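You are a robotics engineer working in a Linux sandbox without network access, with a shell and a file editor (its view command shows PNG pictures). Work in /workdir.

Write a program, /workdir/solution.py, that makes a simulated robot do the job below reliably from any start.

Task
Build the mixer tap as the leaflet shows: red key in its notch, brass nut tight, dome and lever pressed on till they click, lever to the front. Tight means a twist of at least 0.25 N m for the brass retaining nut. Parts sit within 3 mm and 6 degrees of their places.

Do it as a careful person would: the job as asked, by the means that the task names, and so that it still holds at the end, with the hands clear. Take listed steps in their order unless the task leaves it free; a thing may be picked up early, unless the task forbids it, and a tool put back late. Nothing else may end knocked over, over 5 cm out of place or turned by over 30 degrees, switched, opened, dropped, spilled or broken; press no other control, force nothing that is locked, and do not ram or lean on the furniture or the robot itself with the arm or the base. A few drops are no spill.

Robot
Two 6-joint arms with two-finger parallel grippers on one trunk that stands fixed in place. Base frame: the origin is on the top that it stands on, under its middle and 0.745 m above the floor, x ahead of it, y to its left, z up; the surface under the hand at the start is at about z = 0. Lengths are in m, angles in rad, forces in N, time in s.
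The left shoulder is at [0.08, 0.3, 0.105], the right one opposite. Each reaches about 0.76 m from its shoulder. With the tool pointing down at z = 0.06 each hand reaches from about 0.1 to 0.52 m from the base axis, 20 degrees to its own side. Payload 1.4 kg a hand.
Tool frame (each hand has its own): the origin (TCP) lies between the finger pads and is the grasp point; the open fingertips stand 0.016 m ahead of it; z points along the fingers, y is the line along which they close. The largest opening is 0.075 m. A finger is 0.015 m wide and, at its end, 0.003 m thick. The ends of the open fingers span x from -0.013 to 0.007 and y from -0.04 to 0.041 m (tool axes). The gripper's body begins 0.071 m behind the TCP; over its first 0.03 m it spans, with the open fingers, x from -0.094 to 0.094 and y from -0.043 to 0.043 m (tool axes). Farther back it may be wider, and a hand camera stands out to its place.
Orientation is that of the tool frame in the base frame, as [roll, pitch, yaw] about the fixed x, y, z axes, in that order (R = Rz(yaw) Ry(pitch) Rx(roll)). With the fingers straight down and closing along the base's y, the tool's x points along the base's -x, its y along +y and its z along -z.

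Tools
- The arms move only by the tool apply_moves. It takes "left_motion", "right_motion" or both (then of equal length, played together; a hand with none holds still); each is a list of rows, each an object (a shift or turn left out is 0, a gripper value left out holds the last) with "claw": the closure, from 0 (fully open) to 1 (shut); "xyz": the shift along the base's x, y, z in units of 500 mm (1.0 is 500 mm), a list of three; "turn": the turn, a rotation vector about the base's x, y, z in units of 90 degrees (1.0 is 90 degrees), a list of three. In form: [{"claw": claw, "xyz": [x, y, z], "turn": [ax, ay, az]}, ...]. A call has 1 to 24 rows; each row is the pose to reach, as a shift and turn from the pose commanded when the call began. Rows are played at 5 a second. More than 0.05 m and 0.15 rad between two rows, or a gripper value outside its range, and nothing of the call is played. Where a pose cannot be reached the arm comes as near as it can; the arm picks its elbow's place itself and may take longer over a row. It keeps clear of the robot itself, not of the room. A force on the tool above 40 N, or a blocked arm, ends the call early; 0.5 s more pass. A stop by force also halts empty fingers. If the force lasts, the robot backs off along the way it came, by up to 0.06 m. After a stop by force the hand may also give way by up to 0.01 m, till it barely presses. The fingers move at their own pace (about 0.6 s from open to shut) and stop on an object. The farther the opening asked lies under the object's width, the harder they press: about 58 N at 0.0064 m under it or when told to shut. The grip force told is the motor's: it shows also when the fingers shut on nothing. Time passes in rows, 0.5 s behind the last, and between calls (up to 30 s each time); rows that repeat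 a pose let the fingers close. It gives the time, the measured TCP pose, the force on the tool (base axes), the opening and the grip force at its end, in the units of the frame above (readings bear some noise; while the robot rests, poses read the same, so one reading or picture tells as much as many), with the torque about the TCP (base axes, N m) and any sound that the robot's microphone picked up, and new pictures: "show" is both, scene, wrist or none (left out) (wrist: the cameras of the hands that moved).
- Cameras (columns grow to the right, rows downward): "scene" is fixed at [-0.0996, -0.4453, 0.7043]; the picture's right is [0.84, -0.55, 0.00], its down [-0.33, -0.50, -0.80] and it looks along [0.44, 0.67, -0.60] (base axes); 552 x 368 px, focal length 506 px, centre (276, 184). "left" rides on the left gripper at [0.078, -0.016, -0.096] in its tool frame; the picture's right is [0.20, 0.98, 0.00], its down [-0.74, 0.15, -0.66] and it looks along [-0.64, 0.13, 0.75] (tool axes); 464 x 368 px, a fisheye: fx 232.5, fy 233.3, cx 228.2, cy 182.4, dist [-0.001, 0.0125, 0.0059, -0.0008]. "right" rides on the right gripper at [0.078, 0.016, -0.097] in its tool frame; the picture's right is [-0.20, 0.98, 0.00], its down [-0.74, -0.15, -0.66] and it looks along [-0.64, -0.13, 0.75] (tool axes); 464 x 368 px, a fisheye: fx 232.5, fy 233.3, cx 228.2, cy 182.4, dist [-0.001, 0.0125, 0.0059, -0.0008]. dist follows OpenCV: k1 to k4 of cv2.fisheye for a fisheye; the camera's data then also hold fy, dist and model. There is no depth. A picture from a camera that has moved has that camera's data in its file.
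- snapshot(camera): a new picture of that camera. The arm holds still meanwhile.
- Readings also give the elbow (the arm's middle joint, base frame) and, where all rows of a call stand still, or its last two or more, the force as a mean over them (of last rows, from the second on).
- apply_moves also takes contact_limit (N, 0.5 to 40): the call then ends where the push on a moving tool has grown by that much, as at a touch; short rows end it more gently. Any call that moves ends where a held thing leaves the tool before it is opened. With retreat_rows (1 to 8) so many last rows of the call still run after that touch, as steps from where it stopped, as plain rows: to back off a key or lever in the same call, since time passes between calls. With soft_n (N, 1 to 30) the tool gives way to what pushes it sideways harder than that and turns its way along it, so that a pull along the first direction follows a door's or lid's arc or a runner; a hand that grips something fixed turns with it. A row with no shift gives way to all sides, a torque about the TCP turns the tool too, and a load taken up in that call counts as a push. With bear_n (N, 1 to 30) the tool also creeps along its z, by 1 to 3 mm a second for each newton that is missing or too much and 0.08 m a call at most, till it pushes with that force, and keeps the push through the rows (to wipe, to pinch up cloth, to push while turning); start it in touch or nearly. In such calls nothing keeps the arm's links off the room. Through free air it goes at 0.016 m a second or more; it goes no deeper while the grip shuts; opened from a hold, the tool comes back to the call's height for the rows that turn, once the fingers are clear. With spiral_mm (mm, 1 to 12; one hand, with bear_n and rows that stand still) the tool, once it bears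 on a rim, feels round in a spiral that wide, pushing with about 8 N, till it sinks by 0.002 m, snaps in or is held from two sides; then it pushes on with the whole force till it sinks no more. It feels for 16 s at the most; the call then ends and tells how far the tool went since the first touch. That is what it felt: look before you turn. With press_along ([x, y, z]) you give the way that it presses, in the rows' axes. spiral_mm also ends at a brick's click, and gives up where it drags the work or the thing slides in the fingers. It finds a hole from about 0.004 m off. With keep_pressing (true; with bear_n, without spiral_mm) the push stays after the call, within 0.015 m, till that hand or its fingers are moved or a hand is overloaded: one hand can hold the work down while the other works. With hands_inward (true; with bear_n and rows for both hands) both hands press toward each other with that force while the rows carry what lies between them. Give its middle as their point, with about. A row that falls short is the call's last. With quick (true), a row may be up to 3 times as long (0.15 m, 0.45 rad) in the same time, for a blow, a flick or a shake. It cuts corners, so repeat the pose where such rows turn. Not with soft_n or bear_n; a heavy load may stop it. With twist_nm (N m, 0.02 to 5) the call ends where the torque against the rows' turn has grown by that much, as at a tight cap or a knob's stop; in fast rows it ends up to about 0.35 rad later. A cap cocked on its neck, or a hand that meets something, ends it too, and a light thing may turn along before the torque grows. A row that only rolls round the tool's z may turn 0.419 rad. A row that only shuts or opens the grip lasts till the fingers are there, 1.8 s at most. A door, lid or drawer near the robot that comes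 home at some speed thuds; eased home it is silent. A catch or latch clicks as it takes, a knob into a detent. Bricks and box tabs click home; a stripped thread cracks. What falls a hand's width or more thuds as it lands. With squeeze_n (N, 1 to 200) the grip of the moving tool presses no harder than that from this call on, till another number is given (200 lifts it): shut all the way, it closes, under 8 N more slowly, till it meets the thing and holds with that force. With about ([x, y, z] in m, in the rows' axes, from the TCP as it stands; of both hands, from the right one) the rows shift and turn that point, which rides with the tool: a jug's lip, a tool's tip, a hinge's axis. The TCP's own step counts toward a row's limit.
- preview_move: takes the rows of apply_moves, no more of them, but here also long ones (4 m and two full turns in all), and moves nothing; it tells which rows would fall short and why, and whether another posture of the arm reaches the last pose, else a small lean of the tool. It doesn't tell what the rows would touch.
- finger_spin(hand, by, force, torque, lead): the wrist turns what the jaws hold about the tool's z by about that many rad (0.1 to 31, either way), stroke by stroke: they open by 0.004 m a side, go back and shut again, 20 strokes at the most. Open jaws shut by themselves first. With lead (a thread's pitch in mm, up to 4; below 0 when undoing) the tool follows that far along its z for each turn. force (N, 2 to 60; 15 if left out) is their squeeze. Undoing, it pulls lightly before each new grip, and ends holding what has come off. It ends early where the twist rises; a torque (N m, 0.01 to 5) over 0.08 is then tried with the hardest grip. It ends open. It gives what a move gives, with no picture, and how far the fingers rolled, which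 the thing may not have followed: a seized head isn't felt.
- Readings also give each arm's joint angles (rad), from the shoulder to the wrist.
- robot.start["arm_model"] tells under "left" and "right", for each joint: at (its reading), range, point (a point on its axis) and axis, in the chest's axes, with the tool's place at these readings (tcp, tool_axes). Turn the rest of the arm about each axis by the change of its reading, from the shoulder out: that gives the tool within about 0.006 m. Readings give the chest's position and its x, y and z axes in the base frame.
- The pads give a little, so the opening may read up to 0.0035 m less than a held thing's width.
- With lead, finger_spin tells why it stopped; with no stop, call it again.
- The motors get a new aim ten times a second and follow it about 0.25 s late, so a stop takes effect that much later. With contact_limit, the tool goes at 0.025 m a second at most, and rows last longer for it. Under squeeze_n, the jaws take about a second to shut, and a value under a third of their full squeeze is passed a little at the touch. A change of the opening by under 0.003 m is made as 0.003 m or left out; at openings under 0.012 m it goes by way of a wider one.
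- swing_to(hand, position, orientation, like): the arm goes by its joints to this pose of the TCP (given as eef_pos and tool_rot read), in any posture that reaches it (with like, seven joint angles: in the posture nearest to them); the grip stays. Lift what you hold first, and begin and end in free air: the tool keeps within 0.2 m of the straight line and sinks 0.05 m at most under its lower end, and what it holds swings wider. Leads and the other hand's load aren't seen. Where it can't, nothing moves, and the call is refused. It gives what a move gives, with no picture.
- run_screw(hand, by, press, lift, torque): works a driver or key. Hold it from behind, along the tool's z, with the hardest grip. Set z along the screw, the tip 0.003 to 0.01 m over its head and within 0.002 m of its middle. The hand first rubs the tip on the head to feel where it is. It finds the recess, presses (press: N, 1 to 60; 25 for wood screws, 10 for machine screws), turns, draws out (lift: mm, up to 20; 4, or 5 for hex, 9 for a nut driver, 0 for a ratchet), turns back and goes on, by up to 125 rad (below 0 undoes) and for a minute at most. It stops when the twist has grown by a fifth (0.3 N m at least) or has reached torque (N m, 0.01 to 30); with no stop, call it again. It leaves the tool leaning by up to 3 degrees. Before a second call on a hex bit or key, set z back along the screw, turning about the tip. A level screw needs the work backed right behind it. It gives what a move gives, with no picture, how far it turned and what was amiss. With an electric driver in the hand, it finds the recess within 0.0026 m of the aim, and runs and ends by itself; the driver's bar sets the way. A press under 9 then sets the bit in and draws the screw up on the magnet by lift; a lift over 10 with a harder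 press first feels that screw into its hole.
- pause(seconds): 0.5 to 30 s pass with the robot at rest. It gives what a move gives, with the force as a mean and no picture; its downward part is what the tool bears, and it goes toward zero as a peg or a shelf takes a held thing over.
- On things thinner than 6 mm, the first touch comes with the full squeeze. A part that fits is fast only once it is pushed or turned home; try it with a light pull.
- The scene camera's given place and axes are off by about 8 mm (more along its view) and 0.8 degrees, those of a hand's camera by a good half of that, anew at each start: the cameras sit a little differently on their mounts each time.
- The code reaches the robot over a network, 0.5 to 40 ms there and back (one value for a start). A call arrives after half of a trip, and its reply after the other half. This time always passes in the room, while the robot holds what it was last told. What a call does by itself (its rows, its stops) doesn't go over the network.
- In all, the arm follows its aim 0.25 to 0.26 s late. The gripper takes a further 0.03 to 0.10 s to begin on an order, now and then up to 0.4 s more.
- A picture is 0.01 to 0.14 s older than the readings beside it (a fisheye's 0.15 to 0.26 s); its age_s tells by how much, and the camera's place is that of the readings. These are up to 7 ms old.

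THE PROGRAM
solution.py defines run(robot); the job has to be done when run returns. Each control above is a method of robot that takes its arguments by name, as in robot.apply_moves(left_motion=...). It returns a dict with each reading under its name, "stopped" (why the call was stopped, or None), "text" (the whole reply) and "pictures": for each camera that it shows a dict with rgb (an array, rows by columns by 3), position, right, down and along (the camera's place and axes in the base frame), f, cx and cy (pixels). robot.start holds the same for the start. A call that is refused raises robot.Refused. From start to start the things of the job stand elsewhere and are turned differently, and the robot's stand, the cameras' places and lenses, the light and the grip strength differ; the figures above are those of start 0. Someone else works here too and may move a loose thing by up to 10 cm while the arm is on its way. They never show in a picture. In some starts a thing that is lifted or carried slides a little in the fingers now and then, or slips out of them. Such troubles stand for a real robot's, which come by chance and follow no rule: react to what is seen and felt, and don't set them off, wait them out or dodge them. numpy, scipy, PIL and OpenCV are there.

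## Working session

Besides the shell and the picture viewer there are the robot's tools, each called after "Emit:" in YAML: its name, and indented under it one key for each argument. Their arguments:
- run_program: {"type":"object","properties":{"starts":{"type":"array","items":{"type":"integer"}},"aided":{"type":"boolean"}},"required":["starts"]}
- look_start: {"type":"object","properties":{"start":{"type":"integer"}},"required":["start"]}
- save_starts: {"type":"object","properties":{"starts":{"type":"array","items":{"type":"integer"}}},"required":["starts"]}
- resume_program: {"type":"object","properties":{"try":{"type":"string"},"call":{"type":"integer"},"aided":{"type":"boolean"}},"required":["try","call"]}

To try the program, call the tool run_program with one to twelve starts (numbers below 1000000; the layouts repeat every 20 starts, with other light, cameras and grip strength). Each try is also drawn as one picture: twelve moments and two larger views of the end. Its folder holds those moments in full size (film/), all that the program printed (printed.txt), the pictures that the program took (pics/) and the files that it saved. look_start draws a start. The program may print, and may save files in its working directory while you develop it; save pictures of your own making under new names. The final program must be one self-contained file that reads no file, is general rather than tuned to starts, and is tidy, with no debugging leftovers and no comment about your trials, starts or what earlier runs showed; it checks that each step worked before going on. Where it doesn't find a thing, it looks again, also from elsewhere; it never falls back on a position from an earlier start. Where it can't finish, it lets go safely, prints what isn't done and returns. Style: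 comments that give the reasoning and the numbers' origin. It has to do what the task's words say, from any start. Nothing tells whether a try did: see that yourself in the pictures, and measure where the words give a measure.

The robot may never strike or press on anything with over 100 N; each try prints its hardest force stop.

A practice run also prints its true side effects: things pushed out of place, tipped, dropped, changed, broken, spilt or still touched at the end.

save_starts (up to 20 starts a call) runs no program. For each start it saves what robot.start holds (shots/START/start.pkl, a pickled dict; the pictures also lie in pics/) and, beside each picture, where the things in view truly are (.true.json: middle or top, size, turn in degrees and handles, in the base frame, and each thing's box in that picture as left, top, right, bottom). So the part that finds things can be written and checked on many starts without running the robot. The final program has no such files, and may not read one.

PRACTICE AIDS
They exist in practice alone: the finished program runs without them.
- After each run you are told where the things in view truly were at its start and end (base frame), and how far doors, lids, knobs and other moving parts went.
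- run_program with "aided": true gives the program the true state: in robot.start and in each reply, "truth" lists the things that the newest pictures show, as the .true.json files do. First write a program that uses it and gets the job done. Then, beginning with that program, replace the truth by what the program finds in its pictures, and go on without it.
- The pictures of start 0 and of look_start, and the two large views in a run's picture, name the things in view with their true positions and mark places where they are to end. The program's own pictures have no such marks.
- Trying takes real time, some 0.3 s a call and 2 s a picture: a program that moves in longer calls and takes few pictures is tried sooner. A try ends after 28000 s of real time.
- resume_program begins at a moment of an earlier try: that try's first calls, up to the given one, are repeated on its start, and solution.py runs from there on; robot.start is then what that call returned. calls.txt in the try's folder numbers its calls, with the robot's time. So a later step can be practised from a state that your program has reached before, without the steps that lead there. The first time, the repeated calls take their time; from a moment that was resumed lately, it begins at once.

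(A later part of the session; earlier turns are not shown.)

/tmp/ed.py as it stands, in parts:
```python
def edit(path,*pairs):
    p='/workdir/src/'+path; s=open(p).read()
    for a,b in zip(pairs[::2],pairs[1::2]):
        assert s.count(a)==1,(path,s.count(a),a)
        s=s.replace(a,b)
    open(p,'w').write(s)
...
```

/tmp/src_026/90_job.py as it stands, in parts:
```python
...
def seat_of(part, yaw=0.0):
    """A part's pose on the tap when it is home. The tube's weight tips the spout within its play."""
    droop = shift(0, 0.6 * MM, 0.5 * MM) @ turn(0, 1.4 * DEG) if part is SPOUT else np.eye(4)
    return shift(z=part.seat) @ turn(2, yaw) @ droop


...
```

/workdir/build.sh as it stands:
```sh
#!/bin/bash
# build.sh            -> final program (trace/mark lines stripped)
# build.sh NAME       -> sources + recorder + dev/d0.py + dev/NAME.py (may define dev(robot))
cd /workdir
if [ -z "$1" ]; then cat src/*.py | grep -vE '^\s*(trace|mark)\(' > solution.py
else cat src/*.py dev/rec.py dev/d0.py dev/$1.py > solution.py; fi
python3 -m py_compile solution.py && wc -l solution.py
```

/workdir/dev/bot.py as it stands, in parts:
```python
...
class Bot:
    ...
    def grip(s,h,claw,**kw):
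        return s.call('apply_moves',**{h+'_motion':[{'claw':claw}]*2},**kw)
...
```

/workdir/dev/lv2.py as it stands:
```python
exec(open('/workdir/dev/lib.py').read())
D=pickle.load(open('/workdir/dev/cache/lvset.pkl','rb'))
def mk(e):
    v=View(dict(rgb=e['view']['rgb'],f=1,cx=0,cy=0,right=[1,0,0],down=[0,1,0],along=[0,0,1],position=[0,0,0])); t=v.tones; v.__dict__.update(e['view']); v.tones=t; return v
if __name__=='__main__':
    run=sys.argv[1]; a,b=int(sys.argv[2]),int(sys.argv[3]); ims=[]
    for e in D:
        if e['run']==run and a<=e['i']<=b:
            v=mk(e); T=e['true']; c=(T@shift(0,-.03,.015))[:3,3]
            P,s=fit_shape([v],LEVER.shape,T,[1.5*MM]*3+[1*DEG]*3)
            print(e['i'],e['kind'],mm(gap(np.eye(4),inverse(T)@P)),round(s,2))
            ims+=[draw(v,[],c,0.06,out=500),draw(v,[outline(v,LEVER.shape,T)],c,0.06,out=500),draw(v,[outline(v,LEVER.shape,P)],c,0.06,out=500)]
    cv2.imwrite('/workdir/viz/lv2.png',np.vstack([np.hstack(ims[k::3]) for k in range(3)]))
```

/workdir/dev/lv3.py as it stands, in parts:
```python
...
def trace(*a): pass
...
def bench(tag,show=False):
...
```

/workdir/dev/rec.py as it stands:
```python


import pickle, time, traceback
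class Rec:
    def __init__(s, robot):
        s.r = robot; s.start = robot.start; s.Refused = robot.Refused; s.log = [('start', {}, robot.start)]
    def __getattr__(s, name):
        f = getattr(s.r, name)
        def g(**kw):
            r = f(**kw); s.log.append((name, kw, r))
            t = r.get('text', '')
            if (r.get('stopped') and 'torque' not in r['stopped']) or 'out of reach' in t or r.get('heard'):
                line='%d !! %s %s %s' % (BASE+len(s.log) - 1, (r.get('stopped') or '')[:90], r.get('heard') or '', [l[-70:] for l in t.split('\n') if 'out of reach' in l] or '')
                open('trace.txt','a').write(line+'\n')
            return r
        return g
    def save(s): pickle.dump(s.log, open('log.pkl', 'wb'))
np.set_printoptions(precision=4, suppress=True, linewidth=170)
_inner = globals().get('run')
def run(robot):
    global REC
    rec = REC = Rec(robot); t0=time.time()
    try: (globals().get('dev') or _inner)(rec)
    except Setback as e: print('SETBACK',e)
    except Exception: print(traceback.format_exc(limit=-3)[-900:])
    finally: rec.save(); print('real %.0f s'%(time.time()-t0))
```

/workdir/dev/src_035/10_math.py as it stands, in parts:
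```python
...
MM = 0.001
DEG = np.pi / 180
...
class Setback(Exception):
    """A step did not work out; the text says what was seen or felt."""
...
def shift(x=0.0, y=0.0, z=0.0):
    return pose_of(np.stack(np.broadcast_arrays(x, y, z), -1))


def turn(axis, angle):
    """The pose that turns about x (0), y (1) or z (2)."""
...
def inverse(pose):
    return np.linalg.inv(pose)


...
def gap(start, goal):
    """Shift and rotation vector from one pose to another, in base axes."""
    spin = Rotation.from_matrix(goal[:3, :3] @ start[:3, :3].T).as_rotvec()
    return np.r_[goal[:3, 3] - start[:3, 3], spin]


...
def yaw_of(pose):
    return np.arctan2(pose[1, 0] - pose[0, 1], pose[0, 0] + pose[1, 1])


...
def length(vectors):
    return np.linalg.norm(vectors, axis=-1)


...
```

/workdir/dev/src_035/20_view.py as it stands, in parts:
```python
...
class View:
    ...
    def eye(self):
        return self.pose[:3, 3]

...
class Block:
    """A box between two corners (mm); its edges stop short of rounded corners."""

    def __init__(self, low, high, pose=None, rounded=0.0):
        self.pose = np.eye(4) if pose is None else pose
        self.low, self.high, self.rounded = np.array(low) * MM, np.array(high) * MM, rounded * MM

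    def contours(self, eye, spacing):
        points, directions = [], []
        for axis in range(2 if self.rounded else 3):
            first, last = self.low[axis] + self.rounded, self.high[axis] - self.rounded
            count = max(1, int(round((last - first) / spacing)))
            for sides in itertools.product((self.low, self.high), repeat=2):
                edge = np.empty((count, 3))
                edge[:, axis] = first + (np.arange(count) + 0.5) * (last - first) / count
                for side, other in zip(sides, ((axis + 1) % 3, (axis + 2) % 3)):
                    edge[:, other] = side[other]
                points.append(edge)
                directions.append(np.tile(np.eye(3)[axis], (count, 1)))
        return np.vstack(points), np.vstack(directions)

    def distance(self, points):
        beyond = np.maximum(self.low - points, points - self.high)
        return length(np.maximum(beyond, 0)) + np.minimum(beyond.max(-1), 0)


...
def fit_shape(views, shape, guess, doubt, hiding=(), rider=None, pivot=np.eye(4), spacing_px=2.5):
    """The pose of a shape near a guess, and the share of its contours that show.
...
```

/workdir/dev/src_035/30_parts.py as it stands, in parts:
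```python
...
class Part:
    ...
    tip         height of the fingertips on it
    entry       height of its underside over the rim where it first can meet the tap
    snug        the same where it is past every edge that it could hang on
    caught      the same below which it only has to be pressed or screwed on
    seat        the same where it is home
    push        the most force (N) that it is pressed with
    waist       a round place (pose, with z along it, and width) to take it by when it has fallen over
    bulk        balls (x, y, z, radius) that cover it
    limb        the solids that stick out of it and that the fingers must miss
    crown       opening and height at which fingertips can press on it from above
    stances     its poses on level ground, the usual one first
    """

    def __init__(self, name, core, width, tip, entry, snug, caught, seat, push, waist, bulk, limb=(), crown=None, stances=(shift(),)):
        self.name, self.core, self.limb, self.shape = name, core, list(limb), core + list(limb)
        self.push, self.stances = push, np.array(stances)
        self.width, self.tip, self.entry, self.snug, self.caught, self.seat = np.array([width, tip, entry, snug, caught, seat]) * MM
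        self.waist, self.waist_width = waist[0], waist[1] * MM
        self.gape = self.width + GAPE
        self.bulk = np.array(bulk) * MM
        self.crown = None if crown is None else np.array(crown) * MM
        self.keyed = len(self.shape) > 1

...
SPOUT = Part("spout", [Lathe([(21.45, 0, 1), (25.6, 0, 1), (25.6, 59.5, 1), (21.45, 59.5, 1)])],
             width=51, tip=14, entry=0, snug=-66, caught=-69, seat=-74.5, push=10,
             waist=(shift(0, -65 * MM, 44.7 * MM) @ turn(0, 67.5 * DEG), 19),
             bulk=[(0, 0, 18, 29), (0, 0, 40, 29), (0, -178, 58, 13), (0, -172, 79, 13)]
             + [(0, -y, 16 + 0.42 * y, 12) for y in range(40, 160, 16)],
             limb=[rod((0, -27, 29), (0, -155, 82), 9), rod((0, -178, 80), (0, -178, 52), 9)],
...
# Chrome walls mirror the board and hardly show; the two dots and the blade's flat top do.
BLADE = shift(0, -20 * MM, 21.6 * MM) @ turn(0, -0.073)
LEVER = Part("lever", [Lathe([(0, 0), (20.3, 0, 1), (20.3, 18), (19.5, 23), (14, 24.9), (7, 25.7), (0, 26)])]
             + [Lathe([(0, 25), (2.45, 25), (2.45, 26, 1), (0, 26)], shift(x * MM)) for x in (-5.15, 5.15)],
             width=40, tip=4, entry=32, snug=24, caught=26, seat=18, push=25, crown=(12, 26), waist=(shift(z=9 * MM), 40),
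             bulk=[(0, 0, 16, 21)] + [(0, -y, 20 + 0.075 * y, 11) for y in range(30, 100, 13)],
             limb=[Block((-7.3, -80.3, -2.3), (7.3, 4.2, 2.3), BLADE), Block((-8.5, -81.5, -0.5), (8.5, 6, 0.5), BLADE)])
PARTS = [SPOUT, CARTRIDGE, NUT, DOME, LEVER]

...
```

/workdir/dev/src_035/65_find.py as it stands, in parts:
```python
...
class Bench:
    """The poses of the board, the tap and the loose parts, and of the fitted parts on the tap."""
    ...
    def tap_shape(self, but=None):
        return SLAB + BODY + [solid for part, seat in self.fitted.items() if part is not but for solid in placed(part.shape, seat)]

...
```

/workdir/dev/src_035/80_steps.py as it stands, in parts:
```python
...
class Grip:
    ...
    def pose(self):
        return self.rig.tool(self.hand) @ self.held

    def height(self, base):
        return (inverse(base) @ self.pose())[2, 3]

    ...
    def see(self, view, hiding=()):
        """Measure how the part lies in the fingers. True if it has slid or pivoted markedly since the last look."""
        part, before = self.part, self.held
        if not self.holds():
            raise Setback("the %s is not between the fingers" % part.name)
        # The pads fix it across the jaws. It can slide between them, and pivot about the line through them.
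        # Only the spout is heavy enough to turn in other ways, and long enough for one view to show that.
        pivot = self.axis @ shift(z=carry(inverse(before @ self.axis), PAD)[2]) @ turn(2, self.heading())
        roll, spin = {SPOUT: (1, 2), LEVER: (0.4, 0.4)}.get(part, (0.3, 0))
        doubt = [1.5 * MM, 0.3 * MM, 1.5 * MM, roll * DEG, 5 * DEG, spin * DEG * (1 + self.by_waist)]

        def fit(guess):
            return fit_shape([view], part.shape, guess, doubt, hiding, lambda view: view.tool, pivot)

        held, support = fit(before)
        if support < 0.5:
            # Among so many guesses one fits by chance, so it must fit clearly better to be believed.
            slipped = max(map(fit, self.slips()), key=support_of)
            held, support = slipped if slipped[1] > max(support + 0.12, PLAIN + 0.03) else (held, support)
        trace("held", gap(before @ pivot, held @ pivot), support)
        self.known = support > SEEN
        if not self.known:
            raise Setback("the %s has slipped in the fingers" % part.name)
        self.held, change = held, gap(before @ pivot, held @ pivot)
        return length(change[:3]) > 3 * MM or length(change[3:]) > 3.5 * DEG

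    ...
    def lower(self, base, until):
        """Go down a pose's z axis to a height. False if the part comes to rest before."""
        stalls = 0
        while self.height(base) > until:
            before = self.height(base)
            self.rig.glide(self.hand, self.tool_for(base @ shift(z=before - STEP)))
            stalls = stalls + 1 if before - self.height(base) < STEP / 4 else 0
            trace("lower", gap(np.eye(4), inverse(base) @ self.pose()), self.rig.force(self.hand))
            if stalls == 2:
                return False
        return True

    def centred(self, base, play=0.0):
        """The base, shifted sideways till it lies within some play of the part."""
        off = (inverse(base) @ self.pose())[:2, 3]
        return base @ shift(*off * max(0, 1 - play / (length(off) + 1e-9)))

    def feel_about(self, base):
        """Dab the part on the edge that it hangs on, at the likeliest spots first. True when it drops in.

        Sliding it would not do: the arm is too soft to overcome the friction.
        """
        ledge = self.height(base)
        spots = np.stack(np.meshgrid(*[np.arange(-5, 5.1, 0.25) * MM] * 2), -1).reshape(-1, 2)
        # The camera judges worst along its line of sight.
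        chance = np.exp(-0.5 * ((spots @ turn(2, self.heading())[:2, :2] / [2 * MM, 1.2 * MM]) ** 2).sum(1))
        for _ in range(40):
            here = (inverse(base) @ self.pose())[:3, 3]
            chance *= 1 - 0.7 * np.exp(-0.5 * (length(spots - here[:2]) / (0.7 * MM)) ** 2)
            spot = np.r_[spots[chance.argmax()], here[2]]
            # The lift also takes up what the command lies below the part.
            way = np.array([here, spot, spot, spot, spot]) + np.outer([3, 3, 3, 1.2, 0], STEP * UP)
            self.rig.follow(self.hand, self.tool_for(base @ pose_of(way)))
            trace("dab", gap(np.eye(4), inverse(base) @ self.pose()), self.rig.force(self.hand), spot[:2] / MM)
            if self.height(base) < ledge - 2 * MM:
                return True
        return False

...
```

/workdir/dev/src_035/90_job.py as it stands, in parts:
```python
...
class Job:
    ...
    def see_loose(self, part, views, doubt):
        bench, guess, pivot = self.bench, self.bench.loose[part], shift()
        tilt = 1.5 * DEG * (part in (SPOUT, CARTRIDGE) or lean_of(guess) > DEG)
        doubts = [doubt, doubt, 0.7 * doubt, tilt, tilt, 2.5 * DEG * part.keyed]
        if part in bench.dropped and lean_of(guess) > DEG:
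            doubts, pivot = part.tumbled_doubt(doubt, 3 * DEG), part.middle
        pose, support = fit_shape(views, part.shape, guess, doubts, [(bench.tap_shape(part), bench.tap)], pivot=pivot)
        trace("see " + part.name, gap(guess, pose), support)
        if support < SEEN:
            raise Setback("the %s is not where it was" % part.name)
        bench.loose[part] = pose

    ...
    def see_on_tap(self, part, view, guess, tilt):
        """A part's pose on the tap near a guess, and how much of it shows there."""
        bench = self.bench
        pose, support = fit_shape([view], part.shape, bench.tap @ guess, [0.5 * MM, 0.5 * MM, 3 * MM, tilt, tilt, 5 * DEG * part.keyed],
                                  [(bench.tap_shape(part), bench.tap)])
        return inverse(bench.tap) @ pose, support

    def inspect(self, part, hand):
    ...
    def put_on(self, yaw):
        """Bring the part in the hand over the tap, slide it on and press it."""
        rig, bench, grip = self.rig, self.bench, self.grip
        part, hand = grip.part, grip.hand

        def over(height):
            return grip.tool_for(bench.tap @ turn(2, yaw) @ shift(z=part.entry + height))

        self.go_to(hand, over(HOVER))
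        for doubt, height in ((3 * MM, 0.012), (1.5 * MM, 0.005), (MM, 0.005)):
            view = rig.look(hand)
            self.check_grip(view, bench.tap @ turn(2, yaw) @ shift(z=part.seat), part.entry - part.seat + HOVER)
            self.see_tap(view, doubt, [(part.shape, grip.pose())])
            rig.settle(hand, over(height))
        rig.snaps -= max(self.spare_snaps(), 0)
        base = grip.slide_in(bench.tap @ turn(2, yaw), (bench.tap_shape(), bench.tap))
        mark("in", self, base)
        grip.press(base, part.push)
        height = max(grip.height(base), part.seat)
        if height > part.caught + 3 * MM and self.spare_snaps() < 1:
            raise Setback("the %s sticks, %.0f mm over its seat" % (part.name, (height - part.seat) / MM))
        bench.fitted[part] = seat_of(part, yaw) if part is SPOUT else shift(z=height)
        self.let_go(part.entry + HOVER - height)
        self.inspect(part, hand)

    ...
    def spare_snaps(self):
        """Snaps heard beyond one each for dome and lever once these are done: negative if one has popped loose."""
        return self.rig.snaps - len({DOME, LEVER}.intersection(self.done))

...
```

```bash
cd /workdir; python3 - <<'EOF'
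exec(open('/workdir/dev/ed.py').read())
edit('20_view.py','''    """A box between two corners (mm); its edges stop short of rounded corners."""

    def __init__(self, low, high, pose=None, rounded=0.0):
        self.pose = np.eye(4) if pose is None else pose
        self.low, self.high, self.rounded = np.array(low) * MM, np.array(high) * MM, rounded * MM
''','''    """A box between two corners (mm). Its edges stop short of rounded corners, and have so many points at most."""

    def __init__(self, low, high, pose=None, rounded=0.0, most=1000):
        self.pose = np.eye(4) if pose is None else pose
        self.low, self.high, self.rounded, self.most = np.array(low) * MM, np.array(high) * MM, rounded * MM, most
''','''            count = max(1, int(round((last - first) / spacing)))
''','''            count = int(np.clip(round((last - first) / spacing), 1, self.most))
''')
edit('30_parts.py','''    limb        the solids that stick out of it and that the fingers must miss
''','''    limb        the solids that stick out of it and that the fingers must miss
    faint_limb  the same with fewer points, for the gauge by which its pose is measured from close by
''','''    def __init__(self, name, core, width, tip, entry, snug, caught, seat, push, waist, bulk, limb=(), crown=None, stances=(shift(),)):
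        self.name, self.core, self.limb, self.shape = name, core, list(limb), core + list(limb)
''','''    def __init__(self, name, core, width, tip, entry, snug, caught, seat, push, waist, bulk,
                 limb=(), faint_limb=None, crown=None, stances=(shift(),)):
        self.name, self.core, self.limb, self.shape = name, core, list(limb), core + list(limb)
        self.gauge = self.shape if faint_limb is None else core + faint_limb
''','''BLADE = shift(0, -20 * MM, 21.6 * MM) @ turn(0, -0.073)
''','''# The blade's long edges tell little along the line of sight, and must not outvote the hub.
BLADE = shift(0, -20 * MM, 21.6 * MM) @ turn(0, -0.073)
BLADE_CORNERS = [((-7.3, -80.3, -2.3), (7.3, 4.2, 2.3)), ((-8.5, -81.5, -0.5), (8.5, 6, 0.5))]
''','''             limb=[Block((-7.3, -80.3, -2.3), (7.3, 4.2, 2.3), BLADE), Block((-8.5, -81.5, -0.5), (8.5, 6, 0.5), BLADE)])
''','''             limb=[Block(*corners, BLADE) for corners in BLADE_CORNERS],
             faint_limb=[Block(*corners, BLADE, most=11) for corners in BLADE_CORNERS])
''','entry=32, snug=24,','entry=32, snug=25,')
edit('80_steps.py','''        roll, spin = {SPOUT: (1, 2), LEVER: (0.4, 0.4)}.get(part, (0.3, 0))
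        doubt = [1.5 * MM, 0.3 * MM, 1.5 * MM, roll * DEG, 5 * DEG, spin * DEG * (1 + self.by_waist)]

        def fit(guess):
            return fit_shape([view], part.shape, guess, doubt, hiding, lambda view: view.tool, pivot)
''','''        slide, roll, spin = {SPOUT: (1.5, 1, 2), LEVER: (2, 0.4, 0.4)}.get(part, (1.5, 0.3, 0))
        doubt = [slide * MM, 0.3 * MM, slide * MM, roll * DEG, 5 * DEG, spin * DEG * (1 + self.by_waist)]

        def fit(guess, shape=part.shape):
            return fit_shape([view], shape, guess, doubt, hiding, lambda view: view.tool, pivot)
''','''        trace("held", gap(before @ pivot, held @ pivot), support)
''','''        if part.gauge is not part.shape:
            stayed, shifted = fit(before, part.gauge), fit(held, part.gauge)
            held = shifted[0] if shifted[1] > stayed[1] + 0.04 else stayed[0]
        trace("held", gap(before @ pivot, held @ pivot), support)
''','''        ledge = self.height(base)
''','''        ledge, lag = self.height(base), np.zeros(2)
''','''        for _ in range(40):
''','''        for _ in range(25):
''','''                return True
        return False

    def slide_in''','''                return True
            # If it is held from the side, more dabs would only wind the arm up like a spring.
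            lag += spot[:2] - (inverse(base) @ self.pose())[:2, 3]
            if length(lag) > 15 * MM:
                break
        return False

    def slide_in''')
edit('90_job.py','''fit_shape(views, part.shape, guess, doubts, [(bench.tap_shape(part), bench.tap)], pivot=pivot)''',
'''fit_shape(views, part.gauge, guess, doubts, [(bench.tap_shape(part), bench.tap)], pivot=pivot)''',
'''        pose, support = fit_shape([view], part.shape, bench.tap @ guess, [0.5 * MM, 0.5 * MM, 3 * MM, tilt, tilt, 5 * DEG * part.keyed],
                                  [(bench.tap_shape(part), bench.tap)])
        return inverse(bench.tap) @ pose, support
''','''        pose, support = fit_shape([view], part.gauge, bench.tap @ guess, [0.5 * MM, 0.5 * MM, 3 * MM, tilt, tilt, 5 * DEG * part.keyed],
                                  [(bench.tap_shape(part), bench.tap)])
        own = inverse(bench.tap) @ pose
        # A fit far below the seat has taken other things' edges for the part's.
        return own, support * (own[2, 3] > part.seat - 7 * MM)
''','''        height = max(grip.height(base), part.seat)
        if height > part.caught + 3 * MM and self.spare_snaps() < 1:
            raise Setback("the %s sticks, %.0f mm over its seat" % (part.name, (height - part.seat) / MM))
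''','''        height, aside = max(grip.height(base), part.seat), length((inverse(base) @ grip.pose())[:2, 3])
        if self.spare_snaps() < 1 and (height > part.caught + 3 * MM or aside > 8 * MM):
            raise Setback("the %s ends up %.0f mm over its seat and %.0f mm aside" % (part.name, (height - part.seat) / MM, aside / MM))
''')
EOF
grep -n "Part(" src/30_parts.py; grep -h " on tap" runs/03[45]_start*/trace.txt | awk '{print $4,$7}' | sort -k1,1 -k2,2n | awk '{a[$1]=a[$1]" "$2} END{for(k in a)print k,a[k]}'
cat > dev/lv12.py <<'EOF'
"""on-tap fits of the lever with shape and gauge; also with no lever there"""
__name__='x'
exec(open('/workdir/dev/lv2.py').read())
b=Bench(); b.fitted={p:seat_of(p) for p in PARTS[:4]}
for e in D:
    if e['kind']!='tap': continue
    v=mk(e); T=e['tap']
    for d in (3*MM,1.5*MM): T,sup=fit_shape([v],b.tap_shape(),T,[d]*3+[.3*DEG,.3*DEG,.5*DEG],[(LEVER.shape,T@seat_of(LEVER))])
    o=[]
    for shape in (LEVER.shape,LEVER.gauge):
        P,s=fit_shape([v],shape,T@seat_of(LEVER),[.5*MM,.5*MM,3*MM,.7*DEG,.7*DEG,5*DEG],[(b.tap_shape(),T)]); P=inverse(T)@P
        o.append('z %.1f yaw %.1f sup %.2f'%(P[2,3]/MM,yaw_of(P)/DEG,s))
    P=inverse(e['tap'])@e['true']; print(e['run'],e['i'],'true z %.0f yaw %.0f |'%(P[2,3]/MM,yaw_of(P)/DEG),' | '.join(o))
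EOF
OMP_NUM_THREADS=1 python3 dev/lv12.py
```

```text
69:SPOUT = Part("spout", [Lathe([(21.45, 0, 1), (25.6, 0, 1), (25.6, 59.5, 1), (21.45, 59.5, 1)])],
78:CARTRIDGE = Part("cartridge", [Block((-4, -4.9, 49), (4, 4.9, 66.4)), Block((-2.8, -20.5, 22.3), (2.8, -17, 32.8)),
82:NUT = Part("nut", [Lathe([(21.3, 0, 1), (23.7, 0, 1), (23.7, 13.2, 1), (11.8, 13.2, 1), (11.8, 10.2, 1), (21.3, 10.2)])],
85:DOME = Part("dome", [Lathe([(24.8, 0, 1), (27.6, 0, 1), (27.6, 15), (27.2, 18.5), (25.7, 22), (22.4, 25), (18, 26.8),
93:LEVER = Part("lever", [Lathe([(0, 0), (20.3, 0, 1), (20.3, 18), (19.5, 23), (14, 24.9), (7, 25.7), (0, 26)])]
nut  -10.6 -10.2 -9.8 -9.8 -9.7 -9.6 -9.5 -9.4 -9.2 -9.1 -9 -5.4 -4.3 -4 -3.9 -3.9 -3.9 -3.7 -3.5 -3.4 -3.3 -3.1 -2.8 -2.5
cartridge  -34.6 -34.5 -34.5 -34.2 -34.1 -34.1 -34.1 -34 -33.8 -33.6 -33.4 -33.4
spout  -75.8 -75.3 -74.6 -73.7 -73.6 -73.4 -73.3 -73.1 -72.4 -72.1 -72
lever  -2.1 16 16 16.7 17 17.3 17.5 17.6 18 18 18.1 18.6 18.9 19.2 19.3 19.7 19.9
dome  -16.4 -15.1 -14.7 -14.5 -14.4 -13.5 -13.2 -13 -12.9 -12.8 -12.8 -12.8 -12.7 -12.6 -12.3 -12 -11.8
027_start1 460 true z 17 yaw 0 | z 17.0 yaw -0.7 sup 0.55 | z 17.5 yaw -0.6 sup 0.52
027_start11 434 true z 17 yaw 0 | z 17.1 yaw 0.0 sup 0.59 | z 17.2 yaw 0.3 sup 0.55
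027_start12 475 true z 17 yaw 1 | z 13.2 yaw 1.1 sup 0.48 | z 13.7 yaw 0.6 sup 0.47
027_start18 540 true z 17 yaw -4 | z 18.0 yaw -2.7 sup 0.65 | z 18.1 yaw -2.8 sup 0.58
027_start3 510 true z 17 yaw 1 | z 16.5 yaw 0.4 sup 0.53 | z 16.4 yaw 0.4 sup 0.51
027_start5 459 true z 17 yaw -0 | z 17.6 yaw 0.5 sup 0.63 | z 17.7 yaw 0.6 sup 0.56
027_start9 469 true z 17 yaw 1 | z 18.9 yaw 2.0 sup 0.55 | z 19.0 yaw 2.1 sup 0.48
031_start21 435 true z 17 yaw 0 | z 17.0 yaw -0.3 sup 0.49 | z 17.5 yaw -0.2 sup 0.46
031_start22 444 true z 17 yaw 1 | z 17.1 yaw 1.5 sup 0.62 | z 17.3 yaw 1.5 sup 0.55
031_start23 441 true z 17 yaw -0 | z 17.0 yaw -0.0 sup 0.52 | z 16.8 yaw 0.0 sup 0.56
031_start24 595 true z 17 yaw 1 | z 16.7 yaw 0.4 sup 0.51 | z 17.7 yaw 0.9 sup 0.46
031_start25 526 true z 17 yaw -2 | z 16.9 yaw -1.3 sup 0.54 | z 18.2 yaw -3.0 sup 0.48
031_start26 646 true z 17 yaw -3 | z 16.7 yaw -2.3 sup 0.62 | z 16.6 yaw -2.0 sup 0.56
031_start28 513 true z 17 yaw -4 | z 20.3 yaw -2.9 sup 0.54 | z 20.5 yaw -2.9 sup 0.52
031_start29 490 true z 17 yaw 1 | z 15.4 yaw 0.6 sup 0.55 | z 15.8 yaw 0.8 sup 0.51
031_start30 422 true z 17 yaw -0 | z 18.2 yaw -0.4 sup 0.61 | z 18.3 yaw -0.5 sup 0.54
031_start31 436 true z 17 yaw 1 | z 17.0 yaw 0.5 sup 0.53 | z 17.3 yaw 0.3 sup 0.53
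032_start37 868 true z 17 yaw 2 | z 15.9 yaw 0.6 sup 0.48 | z 16.4 yaw 0.5 sup 0.42
032_start38 1210 true z 17 yaw -1 | z 17.4 yaw -0.3 sup 0.54 | z 17.8 yaw -0.5 sup 0.48
032_start40 922 true z 17 yaw 0 | z 16.5 yaw 0.0 sup 0.53 | z 16.5 yaw -0.1 sup 0.54
034_start44 510 true z 17 yaw 1 | z 18.0 yaw 1.2 sup 0.55 | z 18.4 yaw 1.7 sup 0.51
034_start46 540 true z 17 yaw 0 | z 17.3 yaw 0.9 sup 0.55 | z 17.4 yaw 1.3 sup 0.53
034_start47 557 true z 17 yaw 0 | z 17.4 yaw 0.7 sup 0.56 | z 17.2 yaw 0.9 sup 0.50
034_start48 445 true z 17 yaw -1 | z 16.9 yaw 0.3 sup 0.34 | z 17.1 yaw -0.2 sup 0.35
034_start49 431 true z 17 yaw 1 | z 15.3 yaw 0.6 sup 0.44 | z 15.7 yaw 0.7 sup 0.40
035_start44 656 true z 17 yaw -1 | z 20.2 yaw -0.7 sup 0.49 | z 20.6 yaw -0.5 sup 0.47
035_start44 679 true z 17 yaw -1 | z 17.8 yaw -1.6 sup 0.58 | z 18.1 yaw -1.5 sup 0.52
035_start45 765 true z 17 yaw -3 | z 18.1 yaw -2.2 sup 0.57 | z 17.7 yaw -2.2 sup 0.58
035_start49 505 true z -139 yaw -116 | z -0.9 yaw 1.4 sup 0.28 | z 14.9 yaw 4.9 sup 0.19
035_start49 780 true z 17 yaw -2 | z 15.3 yaw -2.1 sup 0.37 | z 16.4 yaw -1.8 sup 0.34
035_start49 801 true z 18 yaw -2 | z 18.3 yaw -1.3 sup 0.35 | z 17.9 yaw -2.6 sup 0.39
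035_start50 720 true z 18 yaw -0 | z 19.0 yaw -0.2 sup 0.69 | z 19.1 yaw -0.1 sup 0.62
035_start50 746 true z 17 yaw 1 | z 17.8 yaw 0.8 sup 0.51 | z 17.8 yaw 0.8 sup 0.47
035_start51 645 true z 17 yaw 2 | z 17.6 yaw 2.2 sup 0.62 | z 17.6 yaw 2.2 sup 0.62
035_start53 482 true z 18 yaw -0 | z 14.7 yaw -0.3 sup 0.60 | z 17.2 yaw 0.2 sup 0.56
035_start53 502 true z 18 yaw -1 | z 17.2 yaw -1.3 sup 0.50 | z 17.4 yaw -0.3 sup 0.49
035_start53 574 true z 17 yaw -0 | z 14.3 yaw 1.1 sup 0.58 | z 16.4 yaw 1.1 sup 0.54
```

```bash
cd /workdir; ./build.sh; python3 dev/undef.py solution.py; cp solution.py dev/final_036pre.py; ./build.sh drops; df -h /workdir | tail -1; du -sh runs dev/cache
```

```text
2552 solution.py
unbound {}
attrs {'grasp': (2136, 'move')}
unused []
2683 solution.py
/dev/vda        252G  8.6G   73G  11% /
6.3G	runs
919M	dev/cache
```

Emit:
run_program:
  starts: [36,39,41,43,45,49]
  aided: true

```text
start 36: the program ran to its end; ended at 2216 s after 801 calls; force stops 0; side effects: none; picture: runs/036_start36/film.png
truly, at the start (base frame, m): granite offcut with the tap body middle [0.285, 0.186, 0.078], turned -90.0 degrees; swivel spout middle [0.281, 0.423, 0.037], turned -8.0 degrees; tap cartridge middle [0.422, 0.081, 0.043], turned 178.0 degrees; brass retaining nut middle [0.385, -0.092, 0.016], turned -23.0 degrees; chrome dome middle [0.274, -0.114, 0.023], turned -90.0 degrees; tap lever middle [0.264, -0.024, 0.025], turned -90.0 degrees; tap kit board middle [0.305, 0.186, 0.032], turned -90.0 degrees; mixer tap leaflet middle [0.583, 0.078, 0.133], turned -87.0 degrees
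truly, at the end (base frame, m): granite offcut with the tap body middle [0.285, 0.186, 0.078], turned -90.0 degrees; swivel spout middle [0.248, 0.186, 0.113], turned -90.0 degrees; tap cartridge middle [0.321, 0.202, 0.162], turned -117.0 degrees; brass retaining nut middle [0.385, -0.092, 0.016], turned -23.0 degrees; chrome dome middle [0.274, -0.114, 0.023], turned -90.0 degrees; tap lever middle [0.264, -0.024, 0.025], turned -90.0 degrees; tap kit board middle [0.305, 0.186, 0.032], turned -90.0 degrees
to drop ['cartridge', 'nut']
Setback: stopped in row 6 (left hand): the held thing left the tool
Setback: the spout is not where it was
Setback: the spout is not where it was
Setback: the spout is not where it was
Setback: the spout is not where it was
Setback: stopped in row 17 (left hand): the held thing left the tool
Setback: the jaws shut to 0 mm on the spout
Setback: the cartridge is not where it was
Setback: dropped on purpose
Setback: the cartridge cannot be made out
Setback: the cartridge cannot be made out
Setback: the cartridge cannot be made out
Setback: the cartridge cannot be made out
Setback: the cartridge cannot be made out
Setback: the cartridge cannot be made out
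Not done: cartridge, nut, dome, lever (the cartridge cannot be made out).
real 3060 s

start 39: the program ran to its end; ended at 1304 s after 772 calls; force stops 0; side effects: none; picture: runs/036_start39/film.png
truly, at the start (base frame, m): granite offcut with the tap body middle [0.344, 0.108, 0.078], turned 25.0 degrees; swivel spout middle [0.396, 0.476, 0.037], turned -113.0 degrees; tap cartridge middle [0.462, -0.054, 0.043], turned -96.0 degrees; brass retaining nut middle [0.459, -0.154, 0.016], turned -146.0 degrees; chrome dome middle [0.342, -0.147, 0.023], turned -88.0 degrees; tap lever middle [0.328, -0.057, 0.025], turned -88.0 degrees; tap kit board middle [0.361, 0.154, 0.032], turned -88.0 degrees; mixer tap leaflet middle [0.648, 0.141, 0.133], turned -89.0 degrees
truly, at the end (base frame, m): granite offcut with the tap body middle [0.346, 0.107, 0.078], turned 25.0 degrees; swivel spout middle [0.363, 0.075, 0.113], turned 27.0 degrees; chrome dome middle [0.326, 0.148, 0.144], turned -32.0 degrees; tap lever middle [0.344, 0.111, 0.177], turned 26.0 degrees; tap kit board middle [0.361, 0.154, 0.032], turned -88.0 degrees
to drop ['spout']
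Setback: dropped on purpose
Setback: the spout has slipped in the fingers on its way down
Setback: stopped in row 1 (left hand): the held thing left the tool
The tap is built.
real 2036 s

start 41: the program ran to its end; ended at 1957 s after 1109 calls; force stops 0; side effects: tap spout was dropped, not set down; picture: runs/036_start41/film.png
truly, at the start (base frame, m): granite offcut with the tap body middle [0.282, 0.118, 0.078], turned 145.0 degrees; swivel spout middle [0.385, 0.404, 0.037], turned 51.0 degrees; tap cartridge middle [0.396, -0.082, 0.043], turned -90.0 degrees; brass retaining nut middle [0.398, -0.172, 0.016], turned -90.0 degrees; chrome dome middle [0.306, -0.195, 0.023], turned 166.0 degrees; tap lever middle [0.287, -0.083, 0.025], turned -90.0 degrees; tap kit board middle [0.327, 0.127, 0.032], turned -90.0 degrees; mixer tap leaflet middle [0.6, 0.089, 0.133], turned -90.0 degrees
truly, at the end (base frame, m): granite offcut with the tap body middle [0.281, 0.117, 0.078], turned 145.0 degrees; swivel spout middle [0.302, 0.148, 0.113], turned 145.0 degrees; chrome dome middle [0.256, 0.08, 0.144], turned -16.0 degrees; tap lever middle [0.279, 0.115, 0.177], turned 146.0 degrees; tap kit board middle [0.327, 0.127, 0.032], turned -90.0 degrees
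to drop ['spout', 'dome']
Setback: dropped on purpose
Setback: the spout ends up 16 mm over its seat and 2 mm aside
Setback: the spout ends up 13 mm over its seat and 1 mm aside
Setback: stopped in row 7 (right hand): the held thing left the tool
Setback: stopped in row 3 (right hand): the held thing left the tool
Setback: dropped on purpose
Setback: the dome is not where it was
Setback: the tap is not where it was
The tap is built.
real 2987 s

start 43: the program ran to its end; ended at 1559 s after 747 calls; force stops 0; side effects: none; picture: runs/036_start43/film.png
truly, at the start (base frame, m): granite offcut with the tap body middle [0.321, 0.135, 0.078], turned -123.0 degrees; swivel spout middle [0.415, 0.47, 0.034], turned -142.0 degrees; tap cartridge middle [0.509, -0.084, 0.043], turned -102.0 degrees; brass retaining nut middle [0.464, -0.181, 0.016], turned -143.0 degrees; chrome dome middle [0.337, -0.211, 0.023], turned -113.0 degrees; tap lever middle [0.344, -0.1, 0.025], turned -90.0 degrees; tap kit board middle [0.385, 0.11, 0.032], turned -90.0 degrees; mixer tap leaflet middle [0.643, 0.11, 0.133], turned -90.0 degrees
truly, at the end (base frame, m): granite offcut with the tap body middle [0.322, 0.135, 0.078], turned -123.0 degrees; swivel spout middle [0.292, 0.156, 0.113], turned -124.0 degrees; chrome dome middle [0.359, 0.11, 0.144], turned -109.0 degrees; tap lever middle [0.325, 0.132, 0.177], turned -123.0 degrees
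to drop ['spout', 'cartridge', 'dome', 'lever']
Setback: dropped on purpose
Setback: the spout has slipped too far in the fingers
Setback: dropped on purpose
Setback: the cartridge cannot be made out
Setback: the dome is not where it was
Setback: dropped on purpose
Setback: dropped on purpose
The tap is built.
real 2364 s

start 45: the program ran to its end; ended at 3042 s after 1386 calls; force stops 0; side effects: tap nut was dropped, not set down; tap lever was dropped, not set down; picture: runs/036_start45/film.png
truly, at the start (base frame, m): granite offcut with the tap body middle [0.323, 0.041, 0.078], turned -2.0 degrees; swivel spout middle [0.455, 0.331, 0.036], turned 79.0 degrees; tap cartridge middle [0.448, -0.11, 0.043], turned -119.0 degrees; brass retaining nut middle [0.455, -0.24, 0.016], turned -90.0 degrees; chrome dome middle [0.349, -0.222, 0.023], turned -25.0 degrees; tap lever middle [0.344, -0.15, 0.025], turned -90.0 degrees; tap kit board middle [0.385, 0.06, 0.032], turned -90.0 degrees; mixer tap leaflet middle [0.643, 0.06, 0.133], turned -90.0 degrees
truly, at the end (base frame, m): granite offcut with the tap body middle [0.323, 0.041, 0.078], turned -3.0 degrees; swivel spout middle [0.323, 0.005, 0.114], turned -2.0 degrees; chrome dome middle [0.325, 0.086, 0.144], turned 98.0 degrees; tap lever middle [0.322, 0.045, 0.177], turned -5.0 degrees
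to drop ['spout', 'cartridge', 'nut', 'dome', 'lever']
Setback: dropped on purpose
Setback: dropped on purpose
Setback: the cartridge is not where it was
Setback: dropped on purpose
Setback: stopped in row 2 (left hand): the held thing left the tool
Setback: stopped in row 3 (left hand): the held thing left the tool
Setback: dropped on purpose
Setback: stopped in row 1 (right hand): the held thing left the tool
Setback: dropped on purpose
The tap is built.
real 4091 s

start 49: the program ran to its end; ended at 1394 s after 579 calls; force stops 0; side effects: tap spout was dropped, not set down; tap cartridge was dropped, not set down; picture: runs/036_start49/film.png
truly, at the start (base frame, m): granite offcut with the tap body middle [0.277, 0.183, 0.078], turned 106.0 degrees; swivel spout middle [0.376, 0.501, 0.037], turned -170.0 degrees; tap cartridge middle [0.442, 0.015, 0.043], turned 70.0 degrees; brass retaining nut middle [0.411, -0.069, 0.016], turned 135.0 degrees; chrome dome middle [0.305, -0.09, 0.023], turned -90.0 degrees; tap lever middle [0.287, -0.017, 0.025], turned -80.0 degrees; tap kit board middle [0.335, 0.21, 0.032], turned -90.0 degrees; mixer tap leaflet middle [0.595, 0.17, 0.133], turned -90.0 degrees
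truly, at the end (base frame, m): granite offcut with the tap body middle [0.277, 0.183, 0.078], turned 107.0 degrees; swivel spout middle [0.312, 0.192, 0.113], turned 106.0 degrees; tap cartridge middle [0.345, 0.025, 0.025], turned 77.0 degrees; brass retaining nut middle [0.411, -0.069, 0.016], turned 135.0 degrees; chrome dome middle [0.305, -0.09, 0.023], turned -90.0 degrees; tap lever middle [0.287, -0.018, 0.025], turned -80.0 degrees; tap kit board middle [0.335, 0.21, 0.032], turned -90.0 degrees
to drop ['spout', 'cartridge', 'dome', 'lever']
Setback: dropped on purpose
Setback: the cartridge is not where it was
Setback: dropped on purpose
Setback: no hand can get at the cartridge where it lies
Setback: no hand can get at the cartridge where it lies
Setback: no hand can get at the cartridge where it lies
Setback: no hand can get at the cartridge where it lies
Setback: the left hand is up against something
Setback: no hand can get at the cartridge where it lies
Not done: cartridge, nut, dome, lever (no hand can get at the cartridge where it lies).
real 1658 s
```

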